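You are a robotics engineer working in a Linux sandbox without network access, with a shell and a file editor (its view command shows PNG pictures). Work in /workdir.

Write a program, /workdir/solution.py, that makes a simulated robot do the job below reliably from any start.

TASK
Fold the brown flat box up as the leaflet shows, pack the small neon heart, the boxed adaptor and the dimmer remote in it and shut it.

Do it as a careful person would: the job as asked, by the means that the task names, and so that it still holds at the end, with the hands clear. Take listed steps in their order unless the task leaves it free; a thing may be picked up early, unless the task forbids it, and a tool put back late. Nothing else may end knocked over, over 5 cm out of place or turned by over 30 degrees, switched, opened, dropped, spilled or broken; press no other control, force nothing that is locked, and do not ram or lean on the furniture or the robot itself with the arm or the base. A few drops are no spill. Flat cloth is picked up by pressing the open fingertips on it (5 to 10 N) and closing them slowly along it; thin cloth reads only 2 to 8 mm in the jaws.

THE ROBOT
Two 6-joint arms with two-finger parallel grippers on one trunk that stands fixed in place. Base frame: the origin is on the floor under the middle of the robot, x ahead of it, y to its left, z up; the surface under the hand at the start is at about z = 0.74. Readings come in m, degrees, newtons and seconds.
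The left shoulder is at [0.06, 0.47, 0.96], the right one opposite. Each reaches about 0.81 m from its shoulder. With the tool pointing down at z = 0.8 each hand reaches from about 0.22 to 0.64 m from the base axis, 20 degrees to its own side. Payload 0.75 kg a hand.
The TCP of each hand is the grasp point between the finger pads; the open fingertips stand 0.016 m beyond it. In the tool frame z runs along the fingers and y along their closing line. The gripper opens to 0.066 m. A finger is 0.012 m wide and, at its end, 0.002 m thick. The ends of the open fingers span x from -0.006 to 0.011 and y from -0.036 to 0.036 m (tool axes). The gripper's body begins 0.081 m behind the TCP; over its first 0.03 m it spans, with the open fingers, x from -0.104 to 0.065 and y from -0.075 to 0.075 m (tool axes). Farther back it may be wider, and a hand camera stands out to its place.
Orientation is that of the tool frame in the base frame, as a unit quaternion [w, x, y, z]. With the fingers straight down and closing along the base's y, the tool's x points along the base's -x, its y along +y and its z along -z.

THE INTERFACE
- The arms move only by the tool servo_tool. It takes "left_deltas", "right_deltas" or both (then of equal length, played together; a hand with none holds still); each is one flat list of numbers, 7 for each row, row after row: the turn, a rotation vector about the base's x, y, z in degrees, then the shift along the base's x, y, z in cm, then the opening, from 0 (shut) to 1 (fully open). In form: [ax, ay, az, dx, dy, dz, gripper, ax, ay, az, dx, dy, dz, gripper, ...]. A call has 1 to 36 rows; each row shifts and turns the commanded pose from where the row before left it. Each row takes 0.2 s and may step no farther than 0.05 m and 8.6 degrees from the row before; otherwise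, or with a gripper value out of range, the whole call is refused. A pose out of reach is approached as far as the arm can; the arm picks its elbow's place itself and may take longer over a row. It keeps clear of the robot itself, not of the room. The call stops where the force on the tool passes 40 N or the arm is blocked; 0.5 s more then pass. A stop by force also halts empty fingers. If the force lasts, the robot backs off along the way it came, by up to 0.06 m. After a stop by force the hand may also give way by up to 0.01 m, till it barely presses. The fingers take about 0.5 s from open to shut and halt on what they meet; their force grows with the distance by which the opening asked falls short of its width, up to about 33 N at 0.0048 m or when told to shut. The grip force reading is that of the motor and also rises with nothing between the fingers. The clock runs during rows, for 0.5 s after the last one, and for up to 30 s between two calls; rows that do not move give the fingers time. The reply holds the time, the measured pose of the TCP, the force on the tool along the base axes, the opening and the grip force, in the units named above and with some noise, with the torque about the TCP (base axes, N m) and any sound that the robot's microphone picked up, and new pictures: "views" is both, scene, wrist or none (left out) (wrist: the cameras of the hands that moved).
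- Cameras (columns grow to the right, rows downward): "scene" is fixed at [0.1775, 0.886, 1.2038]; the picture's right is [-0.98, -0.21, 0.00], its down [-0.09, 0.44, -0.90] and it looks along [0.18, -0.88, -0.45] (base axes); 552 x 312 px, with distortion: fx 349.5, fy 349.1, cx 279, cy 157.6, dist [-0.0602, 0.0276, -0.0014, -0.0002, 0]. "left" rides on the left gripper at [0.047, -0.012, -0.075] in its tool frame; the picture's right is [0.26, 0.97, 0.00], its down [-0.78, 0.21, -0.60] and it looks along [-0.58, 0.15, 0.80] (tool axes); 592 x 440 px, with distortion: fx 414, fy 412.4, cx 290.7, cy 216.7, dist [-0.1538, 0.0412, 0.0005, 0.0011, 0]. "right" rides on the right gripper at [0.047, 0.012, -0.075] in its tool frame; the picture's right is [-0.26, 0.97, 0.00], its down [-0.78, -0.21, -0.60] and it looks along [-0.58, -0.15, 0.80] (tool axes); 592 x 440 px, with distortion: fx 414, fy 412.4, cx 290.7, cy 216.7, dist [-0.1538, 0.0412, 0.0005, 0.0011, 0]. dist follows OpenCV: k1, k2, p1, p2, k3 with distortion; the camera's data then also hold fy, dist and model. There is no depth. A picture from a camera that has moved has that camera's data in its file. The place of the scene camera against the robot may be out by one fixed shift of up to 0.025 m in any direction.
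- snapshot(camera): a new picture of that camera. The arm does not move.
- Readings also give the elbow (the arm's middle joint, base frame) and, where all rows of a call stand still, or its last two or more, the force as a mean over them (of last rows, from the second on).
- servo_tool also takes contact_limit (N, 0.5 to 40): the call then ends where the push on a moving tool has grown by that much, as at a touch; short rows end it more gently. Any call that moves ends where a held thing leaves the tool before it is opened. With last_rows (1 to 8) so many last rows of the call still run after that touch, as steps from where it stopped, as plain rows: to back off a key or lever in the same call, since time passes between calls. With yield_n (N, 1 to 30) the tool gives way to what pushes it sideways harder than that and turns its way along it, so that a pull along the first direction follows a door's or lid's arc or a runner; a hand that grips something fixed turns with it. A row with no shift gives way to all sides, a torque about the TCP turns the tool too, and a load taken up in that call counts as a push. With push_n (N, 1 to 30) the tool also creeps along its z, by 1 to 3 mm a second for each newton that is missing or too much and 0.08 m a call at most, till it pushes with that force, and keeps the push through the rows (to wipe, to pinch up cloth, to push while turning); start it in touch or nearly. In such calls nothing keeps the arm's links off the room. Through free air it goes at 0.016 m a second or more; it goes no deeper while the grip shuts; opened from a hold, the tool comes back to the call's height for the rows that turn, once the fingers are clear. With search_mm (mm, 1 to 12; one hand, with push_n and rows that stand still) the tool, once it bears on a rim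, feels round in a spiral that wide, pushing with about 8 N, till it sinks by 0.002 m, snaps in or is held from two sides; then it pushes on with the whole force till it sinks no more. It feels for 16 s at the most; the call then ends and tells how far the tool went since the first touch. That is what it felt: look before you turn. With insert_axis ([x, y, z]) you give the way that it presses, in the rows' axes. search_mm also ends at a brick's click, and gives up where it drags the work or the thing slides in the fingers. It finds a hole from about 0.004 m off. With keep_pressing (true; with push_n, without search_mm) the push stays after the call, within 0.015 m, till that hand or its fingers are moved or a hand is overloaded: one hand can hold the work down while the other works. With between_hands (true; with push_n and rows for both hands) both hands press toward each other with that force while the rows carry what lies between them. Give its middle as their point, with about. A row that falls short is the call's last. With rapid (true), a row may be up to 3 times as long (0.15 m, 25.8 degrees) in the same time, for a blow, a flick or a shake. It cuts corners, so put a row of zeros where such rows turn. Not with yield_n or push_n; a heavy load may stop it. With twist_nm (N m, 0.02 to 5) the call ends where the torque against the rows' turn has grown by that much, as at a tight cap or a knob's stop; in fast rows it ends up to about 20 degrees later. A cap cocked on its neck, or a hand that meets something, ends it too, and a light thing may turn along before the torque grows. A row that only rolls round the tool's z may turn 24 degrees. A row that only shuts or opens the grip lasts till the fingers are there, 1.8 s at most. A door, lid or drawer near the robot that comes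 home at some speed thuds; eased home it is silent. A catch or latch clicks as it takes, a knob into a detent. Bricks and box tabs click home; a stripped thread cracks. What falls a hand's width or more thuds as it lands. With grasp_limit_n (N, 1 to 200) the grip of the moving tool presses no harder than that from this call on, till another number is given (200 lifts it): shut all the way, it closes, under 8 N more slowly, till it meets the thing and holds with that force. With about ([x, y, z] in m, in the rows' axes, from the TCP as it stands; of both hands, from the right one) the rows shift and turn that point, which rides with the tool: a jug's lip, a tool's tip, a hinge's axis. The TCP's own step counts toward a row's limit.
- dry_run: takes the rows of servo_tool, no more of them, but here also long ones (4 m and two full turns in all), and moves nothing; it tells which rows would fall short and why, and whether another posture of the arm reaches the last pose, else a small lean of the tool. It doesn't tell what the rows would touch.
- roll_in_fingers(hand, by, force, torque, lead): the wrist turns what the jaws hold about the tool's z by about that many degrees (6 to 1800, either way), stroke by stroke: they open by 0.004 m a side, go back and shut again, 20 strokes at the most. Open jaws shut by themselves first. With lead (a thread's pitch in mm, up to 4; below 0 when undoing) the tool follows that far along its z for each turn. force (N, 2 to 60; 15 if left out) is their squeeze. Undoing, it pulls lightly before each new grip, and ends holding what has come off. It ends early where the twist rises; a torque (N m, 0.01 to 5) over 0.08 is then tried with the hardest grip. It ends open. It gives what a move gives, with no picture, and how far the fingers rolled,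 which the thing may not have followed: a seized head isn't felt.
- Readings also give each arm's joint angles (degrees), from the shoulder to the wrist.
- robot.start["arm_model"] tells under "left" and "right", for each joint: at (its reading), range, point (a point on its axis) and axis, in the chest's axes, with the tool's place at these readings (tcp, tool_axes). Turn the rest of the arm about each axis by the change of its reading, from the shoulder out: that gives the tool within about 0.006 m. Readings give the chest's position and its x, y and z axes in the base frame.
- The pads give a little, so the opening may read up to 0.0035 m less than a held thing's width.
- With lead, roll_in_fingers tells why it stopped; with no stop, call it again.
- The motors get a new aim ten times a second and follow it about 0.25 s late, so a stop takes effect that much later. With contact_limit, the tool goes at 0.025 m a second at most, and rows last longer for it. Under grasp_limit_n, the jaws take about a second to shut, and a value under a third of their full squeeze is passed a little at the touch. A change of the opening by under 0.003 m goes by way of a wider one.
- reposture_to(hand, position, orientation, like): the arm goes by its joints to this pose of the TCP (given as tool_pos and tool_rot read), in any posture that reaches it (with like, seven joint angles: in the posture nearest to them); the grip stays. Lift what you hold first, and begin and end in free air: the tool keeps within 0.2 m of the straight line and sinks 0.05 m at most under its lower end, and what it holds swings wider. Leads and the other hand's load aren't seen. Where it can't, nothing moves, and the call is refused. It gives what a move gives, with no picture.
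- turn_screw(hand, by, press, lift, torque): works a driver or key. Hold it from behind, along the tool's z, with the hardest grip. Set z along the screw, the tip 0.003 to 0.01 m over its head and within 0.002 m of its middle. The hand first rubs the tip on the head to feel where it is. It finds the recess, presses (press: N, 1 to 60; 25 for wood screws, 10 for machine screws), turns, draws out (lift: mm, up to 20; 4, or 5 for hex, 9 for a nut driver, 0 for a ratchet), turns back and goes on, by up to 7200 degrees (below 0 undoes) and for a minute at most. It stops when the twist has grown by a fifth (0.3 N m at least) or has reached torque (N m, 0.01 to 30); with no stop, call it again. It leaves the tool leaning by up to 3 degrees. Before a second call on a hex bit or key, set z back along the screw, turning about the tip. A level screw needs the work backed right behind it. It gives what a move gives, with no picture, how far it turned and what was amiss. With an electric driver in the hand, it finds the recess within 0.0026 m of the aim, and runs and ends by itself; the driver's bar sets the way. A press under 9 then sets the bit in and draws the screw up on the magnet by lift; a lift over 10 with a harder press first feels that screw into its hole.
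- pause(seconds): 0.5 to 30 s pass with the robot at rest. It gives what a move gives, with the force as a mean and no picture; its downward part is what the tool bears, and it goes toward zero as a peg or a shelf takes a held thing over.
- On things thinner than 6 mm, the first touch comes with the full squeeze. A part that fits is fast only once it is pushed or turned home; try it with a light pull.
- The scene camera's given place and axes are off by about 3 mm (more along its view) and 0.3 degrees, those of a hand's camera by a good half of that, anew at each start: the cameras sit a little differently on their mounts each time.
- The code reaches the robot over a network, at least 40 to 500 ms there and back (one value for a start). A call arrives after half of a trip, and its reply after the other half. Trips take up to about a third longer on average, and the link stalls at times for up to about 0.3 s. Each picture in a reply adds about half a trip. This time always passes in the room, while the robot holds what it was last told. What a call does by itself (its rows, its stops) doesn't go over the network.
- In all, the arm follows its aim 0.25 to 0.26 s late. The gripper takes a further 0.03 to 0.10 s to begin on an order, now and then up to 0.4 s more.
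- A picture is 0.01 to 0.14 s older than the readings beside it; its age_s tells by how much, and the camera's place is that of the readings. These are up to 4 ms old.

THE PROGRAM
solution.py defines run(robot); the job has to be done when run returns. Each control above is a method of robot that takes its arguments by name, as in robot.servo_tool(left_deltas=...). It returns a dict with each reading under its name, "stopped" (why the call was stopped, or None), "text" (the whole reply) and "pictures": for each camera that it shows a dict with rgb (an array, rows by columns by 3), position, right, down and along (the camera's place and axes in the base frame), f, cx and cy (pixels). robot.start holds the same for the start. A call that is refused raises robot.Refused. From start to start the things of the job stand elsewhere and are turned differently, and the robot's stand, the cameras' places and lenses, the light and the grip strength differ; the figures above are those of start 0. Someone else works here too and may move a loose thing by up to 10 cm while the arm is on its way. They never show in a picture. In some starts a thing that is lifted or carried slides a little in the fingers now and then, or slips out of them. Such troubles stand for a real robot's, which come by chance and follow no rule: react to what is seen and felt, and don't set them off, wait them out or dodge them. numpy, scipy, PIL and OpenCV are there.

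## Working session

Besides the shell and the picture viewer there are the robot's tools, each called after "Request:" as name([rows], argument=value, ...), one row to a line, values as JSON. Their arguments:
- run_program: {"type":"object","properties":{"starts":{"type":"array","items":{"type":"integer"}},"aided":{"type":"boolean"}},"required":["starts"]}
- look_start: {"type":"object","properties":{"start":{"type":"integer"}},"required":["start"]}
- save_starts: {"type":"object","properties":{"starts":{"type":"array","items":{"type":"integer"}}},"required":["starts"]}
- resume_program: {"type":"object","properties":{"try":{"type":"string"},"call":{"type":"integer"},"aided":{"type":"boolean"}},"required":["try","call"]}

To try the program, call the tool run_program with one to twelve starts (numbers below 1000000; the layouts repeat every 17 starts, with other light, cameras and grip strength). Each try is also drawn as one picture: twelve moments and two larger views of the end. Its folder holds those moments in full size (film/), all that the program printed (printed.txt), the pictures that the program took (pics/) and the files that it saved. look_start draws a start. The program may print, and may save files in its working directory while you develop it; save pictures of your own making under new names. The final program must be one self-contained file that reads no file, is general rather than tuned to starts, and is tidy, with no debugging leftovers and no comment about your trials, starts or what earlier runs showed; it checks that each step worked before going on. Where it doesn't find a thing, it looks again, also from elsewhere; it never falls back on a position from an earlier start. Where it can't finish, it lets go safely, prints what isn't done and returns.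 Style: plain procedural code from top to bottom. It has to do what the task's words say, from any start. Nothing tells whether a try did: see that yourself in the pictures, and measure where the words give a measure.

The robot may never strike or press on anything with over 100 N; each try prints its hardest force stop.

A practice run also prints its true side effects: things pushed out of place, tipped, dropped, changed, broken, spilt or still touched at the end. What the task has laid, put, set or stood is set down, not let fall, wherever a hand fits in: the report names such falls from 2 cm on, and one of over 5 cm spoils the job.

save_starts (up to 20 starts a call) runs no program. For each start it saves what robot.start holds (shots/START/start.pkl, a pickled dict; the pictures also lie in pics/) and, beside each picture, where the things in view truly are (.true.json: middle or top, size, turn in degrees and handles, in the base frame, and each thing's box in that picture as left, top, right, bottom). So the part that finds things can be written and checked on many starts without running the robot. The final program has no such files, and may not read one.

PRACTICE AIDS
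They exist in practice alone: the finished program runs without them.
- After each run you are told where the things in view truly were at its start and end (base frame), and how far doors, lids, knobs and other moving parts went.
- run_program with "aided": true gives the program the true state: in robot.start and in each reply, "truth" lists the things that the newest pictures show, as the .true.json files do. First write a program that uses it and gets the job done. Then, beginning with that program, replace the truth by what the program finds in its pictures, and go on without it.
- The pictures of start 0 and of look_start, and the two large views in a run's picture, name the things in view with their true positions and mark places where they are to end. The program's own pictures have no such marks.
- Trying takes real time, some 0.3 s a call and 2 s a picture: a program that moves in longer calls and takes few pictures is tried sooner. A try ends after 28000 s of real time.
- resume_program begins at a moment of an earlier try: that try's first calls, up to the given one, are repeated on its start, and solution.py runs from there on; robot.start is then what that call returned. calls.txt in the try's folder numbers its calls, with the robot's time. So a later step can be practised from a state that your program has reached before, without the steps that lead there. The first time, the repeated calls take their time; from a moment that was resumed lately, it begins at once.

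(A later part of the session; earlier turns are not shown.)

```bash
cd /workdir; cat src/10_head.py src/20_model.py src/30_arms.py
```

```text
"""Fold a flat mailer box, pack three things in it and shut it."""
import re

import cv2
import numpy as np
from scipy.ndimage import map_coordinates
from scipy.spatial.transform import Rotation

MM = 0.001
HANDS = ('left', 'right')
UP = np.array([0., 0., 1.])
W = {}  # all that the program knows: readings, arm states and the estimate of the box


class Trouble(Exception):
    """A step that cannot be done."""


def unit(v):
    v = np.asarray(v, float)
    return v / np.linalg.norm(v)


def turn(axis, degrees):
    return spin(unit(axis) * np.radians(degrees))


def spin(vector):
    return cv2.Rodrigues(np.asarray(vector, float))[0]


def unspin(matrix):
    return Rotation.from_matrix(matrix).as_rotvec()


def sin(degrees):
    return np.sin(np.radians(degrees))


def cos(degrees):
    return np.cos(np.radians(degrees))


# ---------------------------------------------------------------- the box
# Box frame: origin on the table under the middle of the floor panel, v towards the lid, u across.
# Each panel: parent, a point on its crease, the crease's axis and the flat outline (mm).

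CARD = 3.0
HALF_U, HALF_V, WALL = 96.5, 81.7, 53.0


def mirrored(half):
    return half + [(-u, v) for u, v in reversed(half)]


def make_panels():
    panels = {
        'floor': (None, (0, 0), (1, 0), mirrored([(96.5, -81.7), (96.5, 81.7)])),
        'front': ('floor', (0, -81.7), (-1, 0), mirrored([(96.5, -134.7), (96.5, -81.7)])),
        'top': ('front', (0, -134.7), (-1, 0), mirrored([(93.3, -141.6), (93.6, -134.7)])),
        'inner': ('top', (0, -141.6), (-1, 0), mirrored([
            (35.5, -192.8), (36.5, -195.8), (69, -195.8), (70, -192.8), (91, -192.8), (93.3, -141.6)])),
        'back': ('floor', (0, 81.7), (1, 0), mirrored([(96.5, 81.7), (96.5, 134.7)])),
        'lid': ('back', (0, 134.7), (1, 0), mirrored([(92.2, 134.7), (92.2, 287.5)])),
        'flap': ('lid', (0, 287.5), (1, 0), mirrored([(87.5, 287.5), (75.6, 333)]))}
    ear = [(99, 78.3), (147.8, 78.3), (147.8, 118.5), (137.8, 138.4), (99, 138.4)]
    wing = [(92.2, 140), (97.9, 141.1), (113, 151.5), (126.3, 169.8), (137.1, 190.8), (137.1, 264), (92.2, 281.8)]
    side = [(96.5, -78.3), (149.7, -78.3), (149.7, 78.3), (96.5, 78.3)]
    for s, tag in ((1, '+'), (-1, '-')):
        panels['side' + tag] = ('floor', (96.5 * s, 0), (0, -s), [(u * s, v) for u, v in side][::s])
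        panels['front ear' + tag] = ('side' + tag, (0, -78.3), (-1, 0), [(u * s, -v) for u, v in ear][::-s])
        panels['back ear' + tag] = ('side' + tag, (0, 78.3), (1, 0), [(u * s, v) for u, v in ear][::s])
        panels['wing' + tag] = ('lid', (92.2 * s, 0), (0, -s), [(u * s, v) for u, v in wing][::s])
    return panels


PANELS = make_panels()
CREASES = list(PANELS)[1:]
SLOTS = [[(u, -77.6), (u, -72.8), (u + 37, -72.8), (u + 37, -77.6)] for u in (34.8, -71.8)]

# Layout of the estimate: box x, y, yaw, table height; for each hand its joints' zero errors
# and its camera's mounting error; the creases' angles; the play of the arm in one picture.
BOX = slice(0, 4)
ZEROS = {'left': slice(4, 10), 'right': slice(16, 22)}
MOUNT = {'left': slice(10, 16), 'right': slice(22, 28)}
ANGLE = {name: 28 + i for i, name in enumerate(CREASES)}
PLAY = slice(28 + len(CREASES), 34 + len(CREASES))
SIZE = PLAY.stop


def box_frame(x=None):
    x = W['x'] if x is None else x
    return np.array([x[0], x[1], x[3]]), spin([0, 0, x[2]])


def at(u, v, w):
    """The place in the room of a point given in mm in the box frame."""
    origin, axes = box_frame()
    return origin + axes @ np.array([u, v, w]) * MM


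def along(u, v, w):
    """The direction in the room of a direction in the box frame."""
    return box_frame()[1] @ unit([u, v, w])


def panel_frames(x):
    """For each panel the rigid motion (matrix, shift) from flat coordinates (m) to the room."""
    origin, axes = box_frame(x)
    frames = {'floor': (axes, origin)}
    for name in CREASES:
        parent, point, axis, _ = PANELS[name]
        pivot = np.array([*point, CARD / 2]) * MM
        fold = spin(np.array([*axis, 0]) * x[ANGLE[name]])
        matrix, shift = frames[parent]
        frames[name] = (matrix @ fold, shift + matrix @ (pivot - fold @ pivot))
    return frames


# ---------------------------------------------------------------- the arms

JOINTS = [0, 1, 3, 4, 5, 6]
OPENING = 0.066
TIP = np.array([0.005, 0., 0.0175])  # middle between the fingers' ends, in the tool frame
SAG = np.radians([0., -0.3, 1.0, 0., -0.45, 0.])  # how far the joints rest from their aim
STICK = np.radians([0.22, 0.8, 0.55, 0.1, 0.25, 0.35])  # how far they trail it through friction
STIFFNESS = np.degrees([1.5, 2.9, 2.3, 0.8, 2.2, 0.25])  # N m per radian


def read_pose(hand):
    reading = W['reading']
    w, x, y, z = reading[hand + '_tool_rot']
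    return np.array(reading[hand + '_tool_pos']), Rotation.from_quat([x, y, z, w]).as_matrix()


def set_up_arms(start):
    chest, axes = np.array(start['chest position']), np.array(start['chest axes'])
    for hand in HANDS:
        model = start['arm_model'][hand]
        joint_axes = np.array(model['axis'])[JOINTS] @ axes
        W[hand] = {
            'home': np.radians(model['at'])[JOINTS], 'range': np.radians(model['range'])[JOINTS],
            'points': chest + np.array(model['point'])[JOINTS] @ axes,
            'axes': joint_axes / np.linalg.norm(joint_axes, axis=1)[:, None],
            'tcp': chest + np.array(model['tcp']) @ axes,
            'tool': Rotation.from_matrix((np.array(model['tool_axes']) @ axes).T).as_matrix(),
            'aim': read_pose(hand), 'lead': np.zeros(6), 'grip': 1.0, 'press': np.zeros(3)}


def forward(hand, q):
    """The TCP's place, the tool's axes and the Jacobian at joint angles q."""
    arm = W[hand]
    matrix, shift, points, axes = np.eye(3), np.zeros(3), [], []
    for point, axis, angle in zip(arm['points'], arm['axes'], q - arm['home']):
        points.append(matrix @ point + shift)
        axes.append(matrix @ axis)
        step = spin(axes[-1] * angle)
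        matrix, shift = step @ matrix, step @ (shift - points[-1]) + points[-1]
    tcp = matrix @ arm['tcp'] + shift
    return tcp, matrix @ arm['tool'], np.vstack([np.cross(axes, tcp - np.array(points)).T, np.array(axes).T])


def inverse(hand, tcp, axes, q):
    """Joint angles near q that reach a pose, and by how much (m) they miss it."""
    weight = np.array([1, 1, 1, 0.1, 0.1, 0.1])
    low, high = W[hand]['range'].T
    for _ in range(40):
        place, tool, jacobian = forward(hand, q)
        miss = np.r_[tcp - place, unspin(axes @ tool.T)] * weight
        if np.linalg.norm(miss) < 3e-5:
            break
        jacobian = jacobian * weight[:, None]
        step = np.linalg.solve(jacobian.T @ jacobian + 1e-5 * np.eye(6), jacobian.T @ miss)
        q = np.clip(q + step * min(1, 0.3 / np.abs(step).max()), low + 0.02, high - 0.02)
    return q, np.linalg.norm(miss)


def motor_angles(hand):
    """The joint readings, refined with the finer reading of the tool's pose."""
    q = np.radians(W['reading'][hand + '_joint angles'])[JOINTS]
    place, tool, jacobian = forward(hand, q)
    tcp, axes = read_pose(hand)
    weight = np.array([1, 1, 1, 0.1, 0.1, 0.1])
    jacobian = jacobian * weight[:, None]
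    miss = np.r_[tcp - place, unspin(axes @ tool.T)] * weight
    return q + np.linalg.solve(jacobian.T @ jacobian + 3e-3 * np.eye(6), jacobian.T @ miss)


def tip_point(side):
    """A point on the line between the fingers' ends, so many mm from its middle, in the tool frame."""
    return TIP + [0, side * MM, 0]


def tip_pose(hand, side=0):
    """Where the fingers' ends truly are, and the tool's true axes."""
    tcp, axes, _ = forward(hand, motor_angles(hand) + W['x'][ZEROS[hand]])
    return tcp + axes @ tip_point(side), axes


def width(hand):
    return W['reading'][hand + '_gripper_width']


def tool_axes(pointing, closing):
    """Tool axes with the fingers along 'pointing' and their closing line near 'closing'."""
    z = unit(pointing)
    x = unit(np.cross(closing, z))
    return np.column_stack([x, np.cross(z, x), z])


def stop(place, axes, gap=None, speed=150, press=None, side=0, swing=False):
    """One waypoint: the tips' place, the tool's axes, the opening (mm), the speed to it (mm/s), the force (N)
    with which the tips press there, which point between the tips is meant, and whether the arm may swing there
    by its joints instead of going straight."""
    return {'place': np.array(place), 'axes': axes, 'gap': gap, 'speed': speed, 'tip': tip_point(side),
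            'press': np.zeros(3) if press is None else np.array(press), 'swing': swing}


def posture(hand, point):
    """Joint angles that reach a waypoint with the forearm upright, or None."""
    tcp = point['place'] - point['axes'] @ point['tip']
    x, y, _ = tcp - 0.15 * point['axes'][:, 2] - W[hand]['points'][0]
    waist = np.degrees(np.arctan2(y, x)) * (-1 if hand == 'left' else 1)
    for roll in (0, 110, -110):
        q, miss = inverse(hand, tcp, point['axes'], np.radians([waist, 25, 95, 0, 60, roll]))
        if miss < 0.001:
            return q
    return None


def straight(hand, q, point, least):
    """The joint angles along a straight way to a waypoint."""
    tcp, axes, _ = forward(hand, q)
    place = tcp + axes @ point['tip']
    shift, twist = point['place'] - place, unspin(point['axes'] @ axes.T)
    pace = point['speed'] * MM * 0.2
    count = int(np.ceil(max(np.linalg.norm(shift) / pace, np.linalg.norm(twist) / min(0.11, pace * 12), least) - 0.02))
    path = []
    for t in np.arange(1, count + 1) / count:
        tool = spin(twist * t) @ axes
        q, miss = inverse(hand, place + shift * t - tool @ point['tip'], tool, q)
        if miss > 0.004:
            raise Trouble(f'the {hand} hand cannot reach {point["place"].round(3)}')
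        path.append(q)
    return path


def swinging(hand, q, point, least):
    """The joint angles along a swing of the joints to a waypoint."""
    goal = posture(hand, point)
    if goal is None:
        raise Trouble(f'the {hand} hand cannot reach {point["place"].round(3)}')
    rates = [forward(hand, q + (goal - q) * t)[2] @ (goal - q) for t in (0, 0.5, 1)]
    count = int(np.ceil(max(least, *(max(np.linalg.norm(r[:3]) / 0.04, np.linalg.norm(r[3:]) / 0.135) for r in rates))))
    return [q + (goal - q) * t for t in np.arange(1, count + 1) / count]


def plan(hand, stops):
    """Cut a path into rows: the motors' angles, the opening and the force for each."""
    arm = W[hand]
    zeros = W['x'][ZEROS[hand]]
    q, grip, press, rows = arm.get('goal', motor_angles(hand)) + zeros, arm['grip'], arm['press'], []
    for point in stops:
        new_grip = grip if point['gap'] is None else min(1.0, point['gap'] * MM / OPENING)
        least = max(abs(new_grip - grip) / 0.5, np.linalg.norm(point['press'] - press) / 6, 0.5)
        path = (swinging if point['swing'] else straight)(hand, q, point, least)
        for t, q in zip(np.arange(1, len(path) + 1) / len(path), path):
            rows.append((q - zeros, grip + (new_grip - grip) * t, press + (point['press'] - press) * t, point['tip']))
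        grip, press = new_grip, point['press']
    return rows


def deltas(hand, rows):
    """Turn planned rows into servo_tool's rows, leading each joint by its sag and friction."""
    arm = W[hand]
    before, out = arm.get('goal', motor_angles(hand)), []
    for q, grip, press, tip in rows:
        arm['lead'] = np.clip(arm['lead'] + 6 * (q - before), -STICK, STICK)
        _, axes, jacobian = forward(hand, q)
        torques = jacobian.T @ np.r_[press, np.cross(axes @ tip, press)]
        tcp, axes, _ = forward(hand, q + arm['lead'] - SAG + torques / STIFFNESS)
        shift, swing = tcp - arm['aim'][0], unspin(axes @ arm['aim'][1].T)
        part = min(1, 0.049 / max(np.linalg.norm(shift), 1e-9), np.radians(8.5) / max(np.linalg.norm(swing), 1e-9))
        arm['aim'] = (arm['aim'][0] + shift * part, spin(swing * part) @ arm['aim'][1])
        out += [*np.degrees(swing * part), *(shift * part * 100), grip]
        before = q
        arm.update(goal=q, grip=grip, press=press)
    return [float(value) for value in out]


def move(left=(), right=(), free=(), **options):
    """Play a path with one hand or both. The hands named in 'free' end in free air,
    so what they miss their goal by is taken as an error of the aim."""
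    paths = {hand: plan(hand, stops) for hand, stops in zip(HANDS, (left, right)) if len(stops)}
    count = max(len(rows) for rows in paths.values())
    first = 0
    while first < count:
        span = range(first, min(count, first + 36))
        rows = {hand + '_deltas': deltas(hand, [path[min(i, len(path) - 1)] for i in span])
                for hand, path in paths.items()}
        reading = W['reading'] = W['robot'].servo_tool(**rows, **options)
        debug_call(paths)
        first = span.stop
        if reading['stopped'] or 'out of reach' in reading['text']:
            for hand in paths:
                W[hand].update(aim=read_pose(hand), goal=motor_angles(hand), lead=SAG.copy(), press=np.zeros(3))
            row = re.search(r'stopped in row (\d+).*held thing left', reading['text'])
            if not row:
                return False
            first = span.start + max(1, int(row[1]) - 1)
    for hand in free:
        learn_aim(hand)
    return True


def learn_aim(hand):
    arm = W[hand]
    q = motor_angles(hand)
    tcp, axes, _ = forward(hand, q + arm['lead'] - SAG)
    arm.update(aim=(tcp, axes), goal=q)


def go(hand, *stops, free=True, **options):
    return move(**{hand: stops}, free=[hand] if free else [], **options)


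def settle(hand, point, within=1.5):
    """Go to a waypoint in free air and correct till the tips are within so many mm of it, sideways."""
    for _ in range(4):
        go(hand, point)
        place, axes = tip_pose(hand)
        if np.linalg.norm((place + axes @ (point['tip'] - TIP) - point['place'])[:2]) < within * MM:
            break


def stay(hand):
    """Let the next path begin where the hand has got to."""
    W[hand]['goal'] = motor_angles(hand)


def touched(hand, side, way, point, spread):
    """Correct the estimate: a fingertip touches a plane of the box frame, given by its normal and a point."""
    q = motor_angles(hand)
    tcp, axes, jacobian = forward(hand, q + W['x'][ZEROS[hand]])
    lever = axes @ tip_point(side)
    slope = np.zeros(SIZE)
    slope[ZEROS[hand]] = np.r_[way, np.cross(lever, way)] @ jacobian
    slope[BOX] = -way[0], -way[1], -np.cross(tcp + lever - box_frame()[0], way)[2], -way[2]
    gain = W['P'] @ slope / (slope @ W['P'] @ slope + (spread * MM) ** 2)
    W['x'] = W['x'] + gain * (way @ (point - tcp - lever))
    W['P'] = W['P'] - np.outer(gain, slope @ W['P'])
```

```bash
cd /workdir; cat dev/steps.py; cat dev/g3.py; cat dev/build.py
```

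```text
T = tool_axes
DOWN = -UP
def look(tag='', hand=None):
    if hand: take_picture(hand)
    else: W['robot'].snapshot(camera='scene')
    t = DBG.get('truth_now', {})
    if hand and 'brown flat box' not in t or tag.split(' ')[0] in ANGLE and tag.split(' ')[0] not in t:
        W['robot'].snapshot(camera='scene'); t = dict(t, **DBG.get('truth_now', {})); DBG['truth_now'] = t
    show(tag); b = true_box()
    if b is not None: W['x'][:3] = b
    for k, v in t.items():
        if k in ANGLE: W['x'][ANGLE[k]] = np.radians(v['now'])
def angle(name): return np.degrees(W['x'][ANGLE[name]])
def reach(hand, point, within=2.5, tries=3):
    for _ in range(tries):
        if not go(hand, point): return False
        place, axes = tip_pose(hand)
        if np.linalg.norm(place + axes @ (point['tip'] - TIP) - point['place']) < within * MM: break
    return True
def wait(seconds): W['reading'] = W['robot'].pause(seconds=seconds)
def rise(hand, z=0.87):
    p, A = tip_pose(hand)
    go(hand, stop([p[0], p[1], max(p[2], z)], A))
def park(hand):
    rise(hand)
    go(hand, stop([0.33, -0.25 if hand == 'right' else 0.4, 0.97], T(DOWN, [0, 1, 0]), 66, swing=True))
def press_on(hand, u, v, w, A, f=12, gap=66):
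    go(hand, stop(at(u, v, w + 100), A, gap, swing=True)); settle(hand, stop(at(u, v, w + 18), A, speed=120), 2)
    go(hand, stop(at(u, v, w - 3), A, speed=25), free=False)
    stay(hand); p = tip_pose(hand)[0]
    go(hand, stop(p, A, press=DOWN * f), free=False)
    return p
def let_go(hand, up=0.09):
    stay(hand); p, A = tip_pose(hand)
    go(hand, stop(p + UP * 0.015, A, speed=50), stop(p + UP * up, A))
def drag(goal):
    both = abs(goal[2] - np.degrees(W['x'][2])) > 4
    grips = {'left': (0, 150 if both else 40 if angle('back ear+') < 30 else 190, T(along(0, -0.3, -1), along(1, 0, 0)))}
    if both: grips['right'] = (-30, -160, T(along(0, 0.55, -1), along(1, 0, 0)))
    Q = spin([0, 0, np.radians(goal[2]) - W['x'][2]]) if both else np.eye(3)
    o = box_frame()[0]; paths = {}
    for hand, (u, v, A) in grips.items():
        p = press_on(hand, u, v, 3, A, 8, 20)
        p2 = np.r_[goal[:2], o[2]] + Q @ (p - o)
        paths[hand] = (p, p2, A)
    n = max(np.linalg.norm(p2 - p) for p, p2, A in paths.values())
    move(**{h: [stop(p2, Q @ A, speed=60 * np.linalg.norm(p2 - p) / n + 1, press=DOWN * 8 + 5 * unit(p2 - p))] for h, (p, p2, A) in paths.items()})
    for hand in paths: let_go(hand)
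    W['x'][:2] = goal[:2]
    if both: park('right')
    look('dragged', 'left')
def straddle(s):
    hand = 'left'; name = 'side' + '-+'[s > 0]; theta = angle(name); flat = theta < 4; v = 0 if s > 0 else -20
    axes = lambda beta: T(along(s * sin(beta), 0, -cos(beta)), along(1, 0, 0))
    f = DOWN * (18 if s > 0 else 12); log = []
    pose = lambda b, g, ask=None, **k: stop(p, axes(b), ask, **{'speed': 30, 'press': f, 'side': -g / 2 * s, **k})
    if flat:
        gap = 62; outer = lambda u, w, b=-4.5, **k: stop(at(s * u, v, w), axes(b), gap, side=s * gap / 2, **k)
        go(hand, outer(155, 80, swing=True), grasp_limit_n=200); settle(hand, outer(155, 18))
        go(hand, outer(155, 8, speed=60), outer(155, -0.5, speed=20), free=False)
        stay(hand); push = 0
        for _ in range(4):
            u, _, w = in_box(tip_pose(hand, s * gap / 2)[0]); log += ['u%.1f w%.1f' % (u, w)]
            if s * u < 148: break
            push += s * u - 146
            go(hand, outer(155 - push, w, speed=20, press=DOWN * 3), free=False)
        stay(hand); p = tip_pose(hand, s * gap / 2)[0]
        go(hand, stop(p, axes(-2.4), side=s * gap / 2, press=f, speed=10), free=False)
        go(hand, *[stop(p, axes(-2.4), gap - 12, side=s * gap / 2, press=f)] * 3, free=False, grasp_limit_n=9)
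        g = width(hand) / MM; log += ['w%.1f' % g, in_box(tip_pose(hand, -s * g / 2)[0]).round(1), in_box(tip_pose(hand, s * g / 2)[0]).round(1)]
        stay(hand); p = tip_pose(hand, -s * g / 2)[0]
    else:
        gap = min(66, 8 + 53.2 * cos(theta) + 10); inner = lambda w, **k: stop(at(s * 88.5, v, w), axes(-2), gap, side=-s * gap / 2, **k)
        go(hand, inner(80, swing=True), grasp_limit_n=200); settle(hand, inner(max(20, 8 + 53.2 * sin(theta))))
        go(hand, inner(12, speed=60), inner(1.5, speed=20), free=False)
        stay(hand); p = tip_pose(hand, -s * gap / 2)[0]
        go(hand, pose(-2, gap), free=False)
        go(hand, pose(-2, gap), pose(-2, gap - 6, gap - 20), free=False, grasp_limit_n=5)
    still = 0
    for b in ([10, 22, 34] if flat else [12, 24, 36]) + [46] * 12:
        g = width(hand) / MM
        go(hand, pose(b, g, max(0, g - 12)), free=False, grasp_limit_n=16 if b == 46 and theta > 20 else 10)
        r = W['reading']; log += ['|b%d w%.0f N%.0f z%.0f' % (b, width(hand) * 1000, r[hand + '_finger_force'], r[hand + '_force'][2])]
        if r[hand + '_finger_force'] < 1 and theta < 20: break
        still = still + 1 if b >= 46 and abs(g - width(hand) / MM) < 1.5 else 0
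        if still > 3: break
    g = width(hand) / MM
    stay(hand); p = tip_pose(hand, -g / 2 * s)[0]
    back = max(0, b - 30) if g > 20 else 0; wide = min(66, g + 25)
    go(hand, pose(b, g, press=DOWN * 4), pose(b, g + 5, min(66, g + 5), press=DOWN * 4), pose(back, wide, wide, speed=60, press=DOWN * 2), stop(p + UP * 0.09, axes(0), 66, side=-wide / 2 * s), grasp_limit_n=200)
    print(*log); look(name + ' rest', 'left')
def overbend(s, top=143):
    name = 'side' + '-+'[s > 0]; theta = angle(name)
    def pose(a, r=35, off=0, **k):
        tilt = max(a - 90, -12)
        return stop(at(s * (96.5 + r * cos(a)), 0, 1.5 + r * sin(a) + off), T(along(s * sin(tilt), 0, -cos(tilt)), along(1, 0, 0)), **k)
    go('left', pose(theta, off=70, gap=50, swing=True)); settle('left', pose(theta, off=35), 2)
    go('left', pose(theta, speed=60), pose(max(theta, 78), gap=0, speed=25), free=False)
    go('left', *[pose(a, speed=60) for a in np.linspace(max(theta, 78), top, 8)[1:]], free=False); wait(7); tell('held')
    go('left', *[pose(a, speed=60) for a in np.linspace(top, 85, 6)[1:]], pose(85, gap=30), pose(85, off=70, gap=66))
    look(name + ' rest', 'left')
def fold(s):
    name = 'side' + '-+'[s > 0]
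    for k in range(9):
        if angle(name) > 81: return
        if angle(name) > 55: overbend(s)
        else: straddle(s)
    raise Trouble(name)
def ear(s, e, flip, top=148):
    name = ('front' if e < 0 else 'back') + ' ear' + '-+'[s > 0]
    def pose(a, w, out=0, **k):
        d = np.array([-s * sin(a), e * cos(a), 0]); n = np.array([cos(a), s * e * sin(a), 0])
        return stop(at(*(np.array([s * (96.5 + out), e * 78.3, w]) + 44 * d)), T(DOWN, flip * along(*n)), **k)
    out = 40 * cos(angle('side' + name[-1])) - 44 * sin(angle(name))
    go('left', pose(0, 120, out, gap=44, swing=True)); settle('left', pose(0, 68, out), 3)
    go('left', pose(0, 22, out, speed=60), pose(0, 22, 0, gap=0, speed=15), free=False, grasp_limit_n=200)
    go('left', *[pose(a, 22, speed=80) for a in np.linspace(0, top, 14)[1:]], free=False)
    wait(6)
    go('left', *[pose(a, 22, speed=80) for a in np.linspace(top, 86, 6)[1:]], pose(86, 24, gap=25), free=False)
    go('left', pose(86, 70), pose(86, 120, gap=66))
    look(name, 'left')
def right_finger(v, w, gap, tilt, which, u=0, **k):
    A = T(along(0, sin(tilt), -cos(tilt)), along(0, 1, 0))
    return stop(at(u, v, w), A, gap, side=which * gap / 2, **k)
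def front_up():
    A = T(DOWN, along(-1, 0, 0))
    go('left', stop(at(-98, 25, 120), A, 40, swing=True), stop(at(-98, 25, 70), A))
    go('left', stop(at(-98, 25, 22), A, speed=60), stop(at(-96.5, 25, 22), A, 0, speed=15), free=False)
    go('left', stop(at(-96.5, 25, 60), A, speed=50), free=False)
    N = lambda v, w, **k: right_finger(v, w, 66, 45, -1, -40, **k)
    go('right', N(-250, 110, swing=True), N(-225, 55))
    P = lambda f, a: f * along(0, cos(a), -sin(a))
    go('right', N(-180, 12, speed=60), N(-160, 12, speed=60))
    go('left', stop(at(-96.5, 25, 23), A, speed=50), free=False)
    go('right', N(-148, 32, speed=40), N(-134, 53, speed=40), N(-107, 69, speed=40), N(-80, 74, speed=40, press=P(3, 0)), free=False); t2('up', -1)
    go('right', N(-66, 70, speed=20, press=P(10, 30)), N(-59, 59, speed=20, press=P(10, 70)), N(-58, 47, speed=20, press=P(10, 100)), free=False); t2('over', -1)
    wait(4); t2('held', -1)
    go('right', N(-66, 72, speed=60), N(-95, 85, speed=80), N(-190, 85), N(-240, 110)); look('front rest', 'right')
def carry(goal):
    stay('left'); p, A = tip_pose('left')
    o, R = box_frame(); Q = spin([0, 0, np.radians(goal[2]) - W['x'][2]])
    go('left', stop(np.r_[goal[:2], o[2]] + Q @ (p - o), Q @ A, speed=60), free=False)
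    W['x'][:3] = goal[0], goal[1], np.radians(goal[2])
def roll():
    F = lambda v, w, gap=50, tilt=5, **k: right_finger(v, w, gap, tilt, 1, -15, **k)
    P = lambda f, a: f * along(0, cos(a), -sin(a))
    go('right', F(-200, 130, 66, tilt=15)); look('carried', 'right')
    go('right', F(-150, 84, tilt=15))
    go('right', F(-112, 84, tilt=15, speed=50), F(-58, 80, tilt=10, speed=50, press=P(2, 40)), F(-44, 68, tilt=6, speed=40, press=P(3, 70)), F(-39, 52, tilt=4, speed=40, press=P(4, 90)), free=False); t2('b')
    DBG['quiet'] = False
    go('right', F(-43, 38, 48, 3, speed=20, press=P(6, 120)), free=False); t2('c')
    go('right', F(-56, 24, 32, 2, speed=20, press=P(5, 130)), free=False); t2('d')
    go('right', F(-67, 20, 18, 2, speed=20, press=P(4, 90)), free=False); t2('e')
    go('right', F(-78, 20, 0, 2, speed=20, press=P(4, 90)), free=False); t2('f')
    wait(1)
    go('right', F(-66, 24, 24, 2, speed=20), free=False); DBG['quiet'] = True
    go('right', F(-66, 70, 24, 2), F(-66, 130, 66, 2)); look('opened', 'right')
def angle_now(name): return DBG['truth'][name]['now']
def left_off():
    stay('left'); p, A = tip_pose('left')
    go('left', stop(p + UP * 0.002, A, 30), stop(p + UP * 0.11, A))
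def hold_front():
    press_on('right', -10, -78.5, 56, T(along(0, 0.58, -1), along(1, 0, 0)), 10)
def folded(**angles):
    x = W['x'].copy()
    for name, a in angles.items(): x[ANGLE[name.replace('_p', '+').replace('_m', '-')]] = np.radians(a)
    return panel_frames(x)
def on(frames, name, u, v, w):
    matrix, shift = frames[name]
    return matrix @ np.array([u, v, w]) * MM + shift
def flap_pose(back, lid, flap, depth=20, **k):
    f = folded(back=back, lid=lid, flap=flap); M = f['flap'][0]
    return stop(on(f, 'flap', 0, 333 - depth, 1.5), T(-M[:, 1], -M[:, 2]), **k)
def back_up():
    def grip(pitch, w=28, **k):
        return stop(at(-15, -81.7 + 3.5 * cos(pitch) - w * sin(pitch), w * cos(pitch) + 3.5 * sin(pitch)), T(along(0, sin(pitch), -cos(pitch)), along(0, 1, 0)), **k)
    go('right', grip(3, 130, gap=30, swing=True)); settle('right', grip(3, 70), 2)
    go('right', grip(2, speed=60), grip(2, gap=0, speed=15), grip(15, speed=20), free=False); tell('pitched')
    def N(v, w, e=45, gap=66, **k):
        return stop(at(0, v, w), T(along(0, -cos(e), -sin(e)), along(0, sin(e), -cos(e))), gap, side=gap / 2, **k)
    arc = lambda e, r=196, **k: N(81.7 + r * cos(e), r * sin(e), max(45, e - 20), 66 if e < 60 else 40, **k)
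    go('left', N(385, 130, swing=True), N(365, 55)); go('left', N(322, 12, speed=60), N(300, 12, speed=60))
    go('right', grip(1, speed=25), free=False)
    go('right', grip(1, gap=30), grip(1, 110)); hold_front(); tell('shovel')
    go('left', *[arc(e, 215 - 0.4 * min(e, 50), speed=90) for e in range(12, 103, 10)], free=False); wait(6); tell('back held')
    go('left', *[arc(e, speed=120) for e in (85, 70, 55, 48)], arc(48, 290))
    look('back rest', 'left')
def press_top():
    press_on('left', 0, -74, 58, T(DOWN, along(1, 0, 0)), 20); wait(2); tell('top pressed'); let_go('left')
    park('left')
def wing(s, top=132):
    name = 'wing' + '-+'[s > 0]; back, lid = angle('back'), angle('lid')
    def pose(a, flip, off=0, **k):
        f = folded(**{'back': back, 'lid': lid, name: a}); M = f[name][0]
        z = -(cos(12) * M[:, 1] + s * sin(12) * M[:, 0])
        return stop(on(f, name, s * 122, 245, 1.5) - off * MM * z, T(z, flip * M[:, 2]), **k)
    for flip in (-1, 1):
        try: plan('left', [pose(0, flip, 100, swing=True)] + [pose(a, flip) for a in np.linspace(0, top + 5, 10)]); break
        except Trouble: pass
    go('left', pose(0, flip, 100, gap=60, swing=True), pose(0, flip, 50)); go('left', pose(0, flip, speed=60))
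    go('left', pose(0, flip, gap=0, speed=15), free=False); w = width('left')
    go('left', *[pose(a, flip, speed=80) for a in np.linspace(0, top, 14)[1:]], free=False); wait(5); tell('wing held w%.1f' % (w * 1000))
    go('left', *[pose(a, flip, speed=80) for a in np.linspace(top, 76, 6)[1:]], pose(76, flip, gap=20), pose(76, flip, 70), pose(76, flip, 100, gap=66))
    look(name + ' rest', 'left')
def flap(low=30, top=90):
    back, lid = angle('back'), angle('lid')
    go('left', flap_pose(back, lid, 0, -80, gap=60, swing=True), flap_pose(back, lid, 0, -20)); go('left', flap_pose(back, lid, 0, speed=60))
    go('left', flap_pose(back, lid, 0, gap=0, speed=15), free=False)
    go('left', *[flap_pose(back + (low - back) * t, lid, top * t, speed=80) for t in np.linspace(0, 1, 12)[1:]], free=False); wait(4); tell('flap held')
    go('left', *[flap_pose(low + (45 - low) * t, lid, top + (52 - top) * t, speed=80) for t in np.linspace(0, 1, 6)[1:]], flap_pose(45, lid, 52, gap=30), flap_pose(45, lid, 52, -60))
    rise('left', 1.05); look('flap rest', 'left')
def v_pose(back, lid, theta, extra=0, off=0, leg=30, **k):
    f = folded(back=back, lid=lid, flap=theta)
    a, b = on(f, 'lid', 0, 287.5 - leg, 0), on(f, 'flap', 0, 287.5 + leg, 0)
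    z = unit(f['flap'][0][:, 1] - f['lid'][0][:, 1])
    return stop((a + b) / 2 - off * MM * z, T(z, a - b), np.clip(np.linalg.norm(a - b) / MM + extra, 0, 66), **k)
def squeeze_flap():
    back, lid, theta = angle('back'), angle('lid'), angle('flap')
    go('left', v_pose(back, lid, theta, 30, 90, swing=True), v_pose(back, lid, theta, 30, 30)); go('left', v_pose(back, lid, theta, 30, speed=60))
    go('left', *[v_pose(back, lid, a, -2, leg=30 - 6 * (a - theta) / (120 - theta), speed=30) for a in np.linspace(theta, 120, 6)], free=False, grasp_limit_n=15); tell('v120 w%.1f' % (width('left') * 1000))
    go('left', *[v_pose(back, lid, a, -4, leg=23, speed=30) for a in np.linspace(120, 178, 6)[1:]], free=False); wait(6); tell('v180 w%.1f' % (width('left') * 1000))
    go('left', *[v_pose(back, lid, a, 6, leg=23, speed=60) for a in (150, 125, 100)], v_pose(back, lid, 100, 30, 70), grasp_limit_n=200)
    look('flap rest', 'left')
def pusher(back, lid, tilt=45, off=0, d=105, **k):
    f = folded(back=back, lid=lid)
    return stop(on(f, 'lid', 0, 134.7 + d, -3 - off), T(along(0, -sin(tilt), -cos(tilt)), along(-1, 0, 0)), 66, **k)
def shut():
    b, l = angle('back'), angle('lid')
    A = T(along(0, 1, -1), along(1, 0, 0))
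    go('right', stop(at(0, -125, 85), A, 66)); go('right', stop(at(0, -95, 42, ), A, speed=60)); go('right', stop(at(0, -87, 42), A, speed=20))
    s = pusher(b, l, 65, off=25, d=35); s2 = dict(s, place=s['place'] + along(0, 1, 0.5) * 0.07, swing=True)
    go('left', s2, s)
    DBG['quiet'] = False
    go('left', pusher(b, l, 65, d=35, speed=60), pusher(75, l, 62, d=36, speed=40), pusher(96, max(l, 22), 58, d=42, speed=40), free=False); tell('s1')
    for lid, d, tilt in ((45, 55, 52), (62, 72, 46), (75, 90, 40), (84, 105, 35), (90, 115, 35)):
        go('left', pusher(95, lid, tilt, d=d, speed=30, press=DOWN * 3), free=False); tell('lid %d' % lid)
    go('left', pusher(92, 91, 35, d=115, speed=30, press=DOWN * 10), free=False); wait(6); tell('pressed')
    DBG['quiet'] = True
    let_go('left'); tell('released'); go('right', stop(at(0, -125, 85), A)); wait(5); tell('end'); wait(20); tell('end')
def t2(tag, which=1):
    W['robot'].snapshot(camera='scene'); t = DBG['truth_now']; r = W['reading']
    print(tag, in_box(tip_pose('right', which * width('right') / MM / 2)[0]).round(1), np.round(r['right_force']), 'w%.0f' % (width('right') * 1000), *['%s=%.1f' % (k, t[k]['now']) for k in ('front', 'top', 'inner', 'side+', 'front ear+', 'side-', 'front ear-') if k in t], t['brown flat box']['centre'], r['text'].count('click'))
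def run(robot):
    restore(robot); DBG['quiet'] = True
    park('right'); press_top()
    back_up()
    checkpoint('back')
    wing(1); wing(-1)
    checkpoint('wings')
    flap()
    checkpoint('flap')
    squeeze_flap()
    checkpoint('squeezed')
    let_go('right'); shut()
"""build.py main.py [checkpoint.pkl | pic_NNN.pkl]: dev build of solution.py"""
import sys, glob, base64, zlib, pickle
t = ''.join(open(f).read() for f in sorted(glob.glob('src/[1-8]*.py'))) + open('dev/debug.py').read()
if len(sys.argv) > 2:
    c = pickle.load(open(sys.argv[2], 'rb'))
    s, n = (c['W'], int(sys.argv[2][-7:-4])) if isinstance(c, dict) else c
    s['reading'] = {k: v for k, v in s['reading'].items() if k != 'pictures'}
    t += 'RESUME = %r\n' % base64.b64encode(zlib.compress(pickle.dumps((s, n)))).decode(); print('resume at call', n)
else: t += 'RESUME = None\n'
open('dev/lib.py', 'w').write(t)
t += open('dev/steps.py').read() + open(sys.argv[1]).read()
open('solution.py', 'w').write(t); compile(t, 's', 'exec')
```

Request:
resume_program(try="041_start4", call=259, aided=true)

```text
start 4: the program crashed; ended at 515 s after 32 calls; force stops 0; side effects: order box roll is still touched; picture: runs/043_start4/film.png
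truly, at the start (base frame, m): brown flat box middle [0.391, 0.135, 0.741], turned -10.0 degrees; small neon heart middle [0.578, -0.184, 0.749], turned 95.0 degrees; brown flat box inside top [0.391, 0.137, 0.743], turned -10.0 degrees; boxed adaptor middle [0.445, -0.15, 0.752], turned -106.0 degrees; dimmer remote middle [0.322, -0.143, 0.748], turned -102.0 degrees; slotted deck middle [0.475, -0.35, 0.773], turned -90.0 degrees; brown flat box left side middle [0.27, 0.156, 0.741], turned to 0.0 degrees (shut 90.0, open 0.0); pink light bar middle [0.34, -0.355, 0.749], turned -90.0 degrees; deck rest middle [0.475, -0.35, 0.75], turned -90.0 degrees; brown flat box left front ear middle [0.252, 0.05, 0.741], turned to -0.0 degrees (shut 90.0, open 0.0); brown flat box front wall middle [0.373, 0.028, 0.741], turned to -0.0 degrees (shut 90.0, open 0.0); green light bar middle [0.295, -0.355, 0.749], turned -90.0 degrees; brown flat box wall top middle [0.368, -0.001, 0.741], turned to -0.0 degrees (shut 90.0, open 0.0); brown flat box left back ear middle [0.288, 0.262, 0.741], turned to 0.0 degrees (shut 90.0, open 0.0); brown flat box back wall middle [0.409, 0.242, 0.741], turned to -0.0 degrees (shut 90.0, open 0.0); blue light bar middle [0.25, -0.355, 0.749], turned -90.0 degrees
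truly, at the end (base frame, m): brown flat box middle [0.334, 0.036, 0.741], turned -4.0 degrees; small neon heart middle [0.578, -0.184, 0.749], turned 95.0 degrees; brown flat box inside top [0.334, 0.038, 0.743], turned -4.0 degrees; boxed adaptor middle [0.445, -0.15, 0.752], turned -106.0 degrees; brown flat box inner wall middle [0.329, -0.038, 0.769], turned to 95.5 degrees (shut 90.0, open 0.0); brown flat box front wall middle [0.329, -0.045, 0.768], turned to 89.5 degrees (shut 90.0, open 0.0); brown flat box wall top middle [0.329, -0.042, 0.795], turned to 83.7 degrees (shut 90.0, open 0.0); brown flat box right front ear middle [0.396, -0.047, 0.769], turned to 89.6 degrees (shut 90.0, open 0.0); brown flat box right side middle [0.431, 0.03, 0.768], turned to 88.9 degrees (shut 90.0, open 0.0); brown flat box left side middle [0.237, 0.043, 0.768], turned to 88.9 degrees (shut 90.0, open 0.0); brown flat box right back ear middle [0.407, 0.112, 0.769], turned to 84.6 degrees (shut 90.0, open 0.0); brown flat box left back ear middle [0.272, 0.121, 0.769], turned to 85.6 degrees (shut 90.0, open 0.0); brown flat box back wall middle [0.342, 0.144, 0.742], turned to 0.1 degrees (shut 90.0, open 0.0); brown flat box lid flap middle [0.355, 0.345, 0.744], turned to 1.0 degrees (shut 90.0, open 0.0); brown flat box lid middle [0.349, 0.247, 0.742], turned to 0.5 degrees (shut 90.0, open 0.0); brown flat box right lid wing middle [0.461, 0.243, 0.743], turned to 0.2 degrees (shut 90.0, open 0.0)
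truly, parts that move: brown flat box left side turns from 90 (shut) to 0 (open) degrees: 0 at the start, 0 to 90.2 on the way, 88.9 at the end; brown flat box left front ear turns from 90 (shut) to 0 (open) degrees: -0 at the start, -0 to -0 on the way, -0 at the end; brown flat box front wall turns from 90 (shut) to 0 (open) degrees: -0 at the start, -0 to 90.4 on the way, 89.5 at the end; brown flat box wall top turns from 90 (shut) to 0 (open) degrees: -0 at the start, -0 to 83.7 on the way, 83.7 at the end; brown flat box left back ear turns from 90 (shut) to 0 (open) degrees: 0 at the start, 0 to 86.6 on the way, 85.6 at the end; brown flat box back wall turns from 90 (shut) to 0 (open) degrees: -0 at the start, -1.9 to 15.9 on the way, 0.1 at the end; brown flat box inner wall turns from 90 (shut) to 0 (open) degrees: 103.8 at the start, 95.5 to 109.3 on the way, 95.5 at the end; brown flat box right back ear turns from 90 (shut) to 0 (open) degrees: 85.6 at the start, 84.6 to 85.6 on the way, 84.6 at the end
T267 top pressed (0.37, 0.106, 0.742, 0.0, 0) be+=86 be-=87 front=89 inner=102 side+=88 side-=90 top=72
T275 pitched (0.367, 0.105, 0.759, 1.0, 13) be+=85 be-=86 front=90 inner=109 side+=88 side-=89 top=69
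#285 t500 r [-12.6 -87.1  45.2] e[-1.5 -5.9 -5.6] F[ 1. -0. 17.] w66.0 heard: click, click 
T286 shovel (0.34, 0.087, 0.768, -3.0, 19) be+=85 be-=86 front=90 inner=96 lid=2 side+=89 side-=89 top=84
T289 back held (0.334, 0.036, 0.741, -4.0, 0) be+=85 be-=86 front=90 inner=96 side+=89 side-=89 top=84
T291 back rest (0.334, 0.036, 0.741, -4.0, 0) be+=85 be-=86 front=90 fre+=90 inner=96 side+=89 side-=89 top=84
CHECKPOINT back 291
Traceback (most recent call last):
  File "solution.py", line 833, in run
    wing(1); wing(-1)
    ~~~~^^^
  File "solution.py", line 785, in wing
    go('left', pose(0, flip, 100, gap=60, swing=True), pose(0, flip, 50)); go('left', pose(0, flip, speed=60))
    ~~^^^^^^^^^^^^^^^^^^^^^^^^^^^^^^^^^^^^^^^^^^^^^^^^^^^^^^^^^^^^^^^^^^^
  File "solution.py", line 324, in go
    return move(**{hand: stops}, free=[hand] if free else [], **options)
  File "solution.py", line 294, in move
    paths = {hand: plan(hand, stops) for hand, stops in zip(HANDS, (left, right)) if len(stops)}
                   ~~~~^^^^^^^^^^^^^
  File "solution.py", line 266, in plan
    path = (swinging if point['swing'] else straight)(hand, q, point, least)
  File "solution.py", line 252, in swinging
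    raise Trouble(f'the {hand} hand cannot reach {point["place"].round(3)}')
<run_path>.Trouble: the left hand cannot reach [0.5   0.368 0.744]
```

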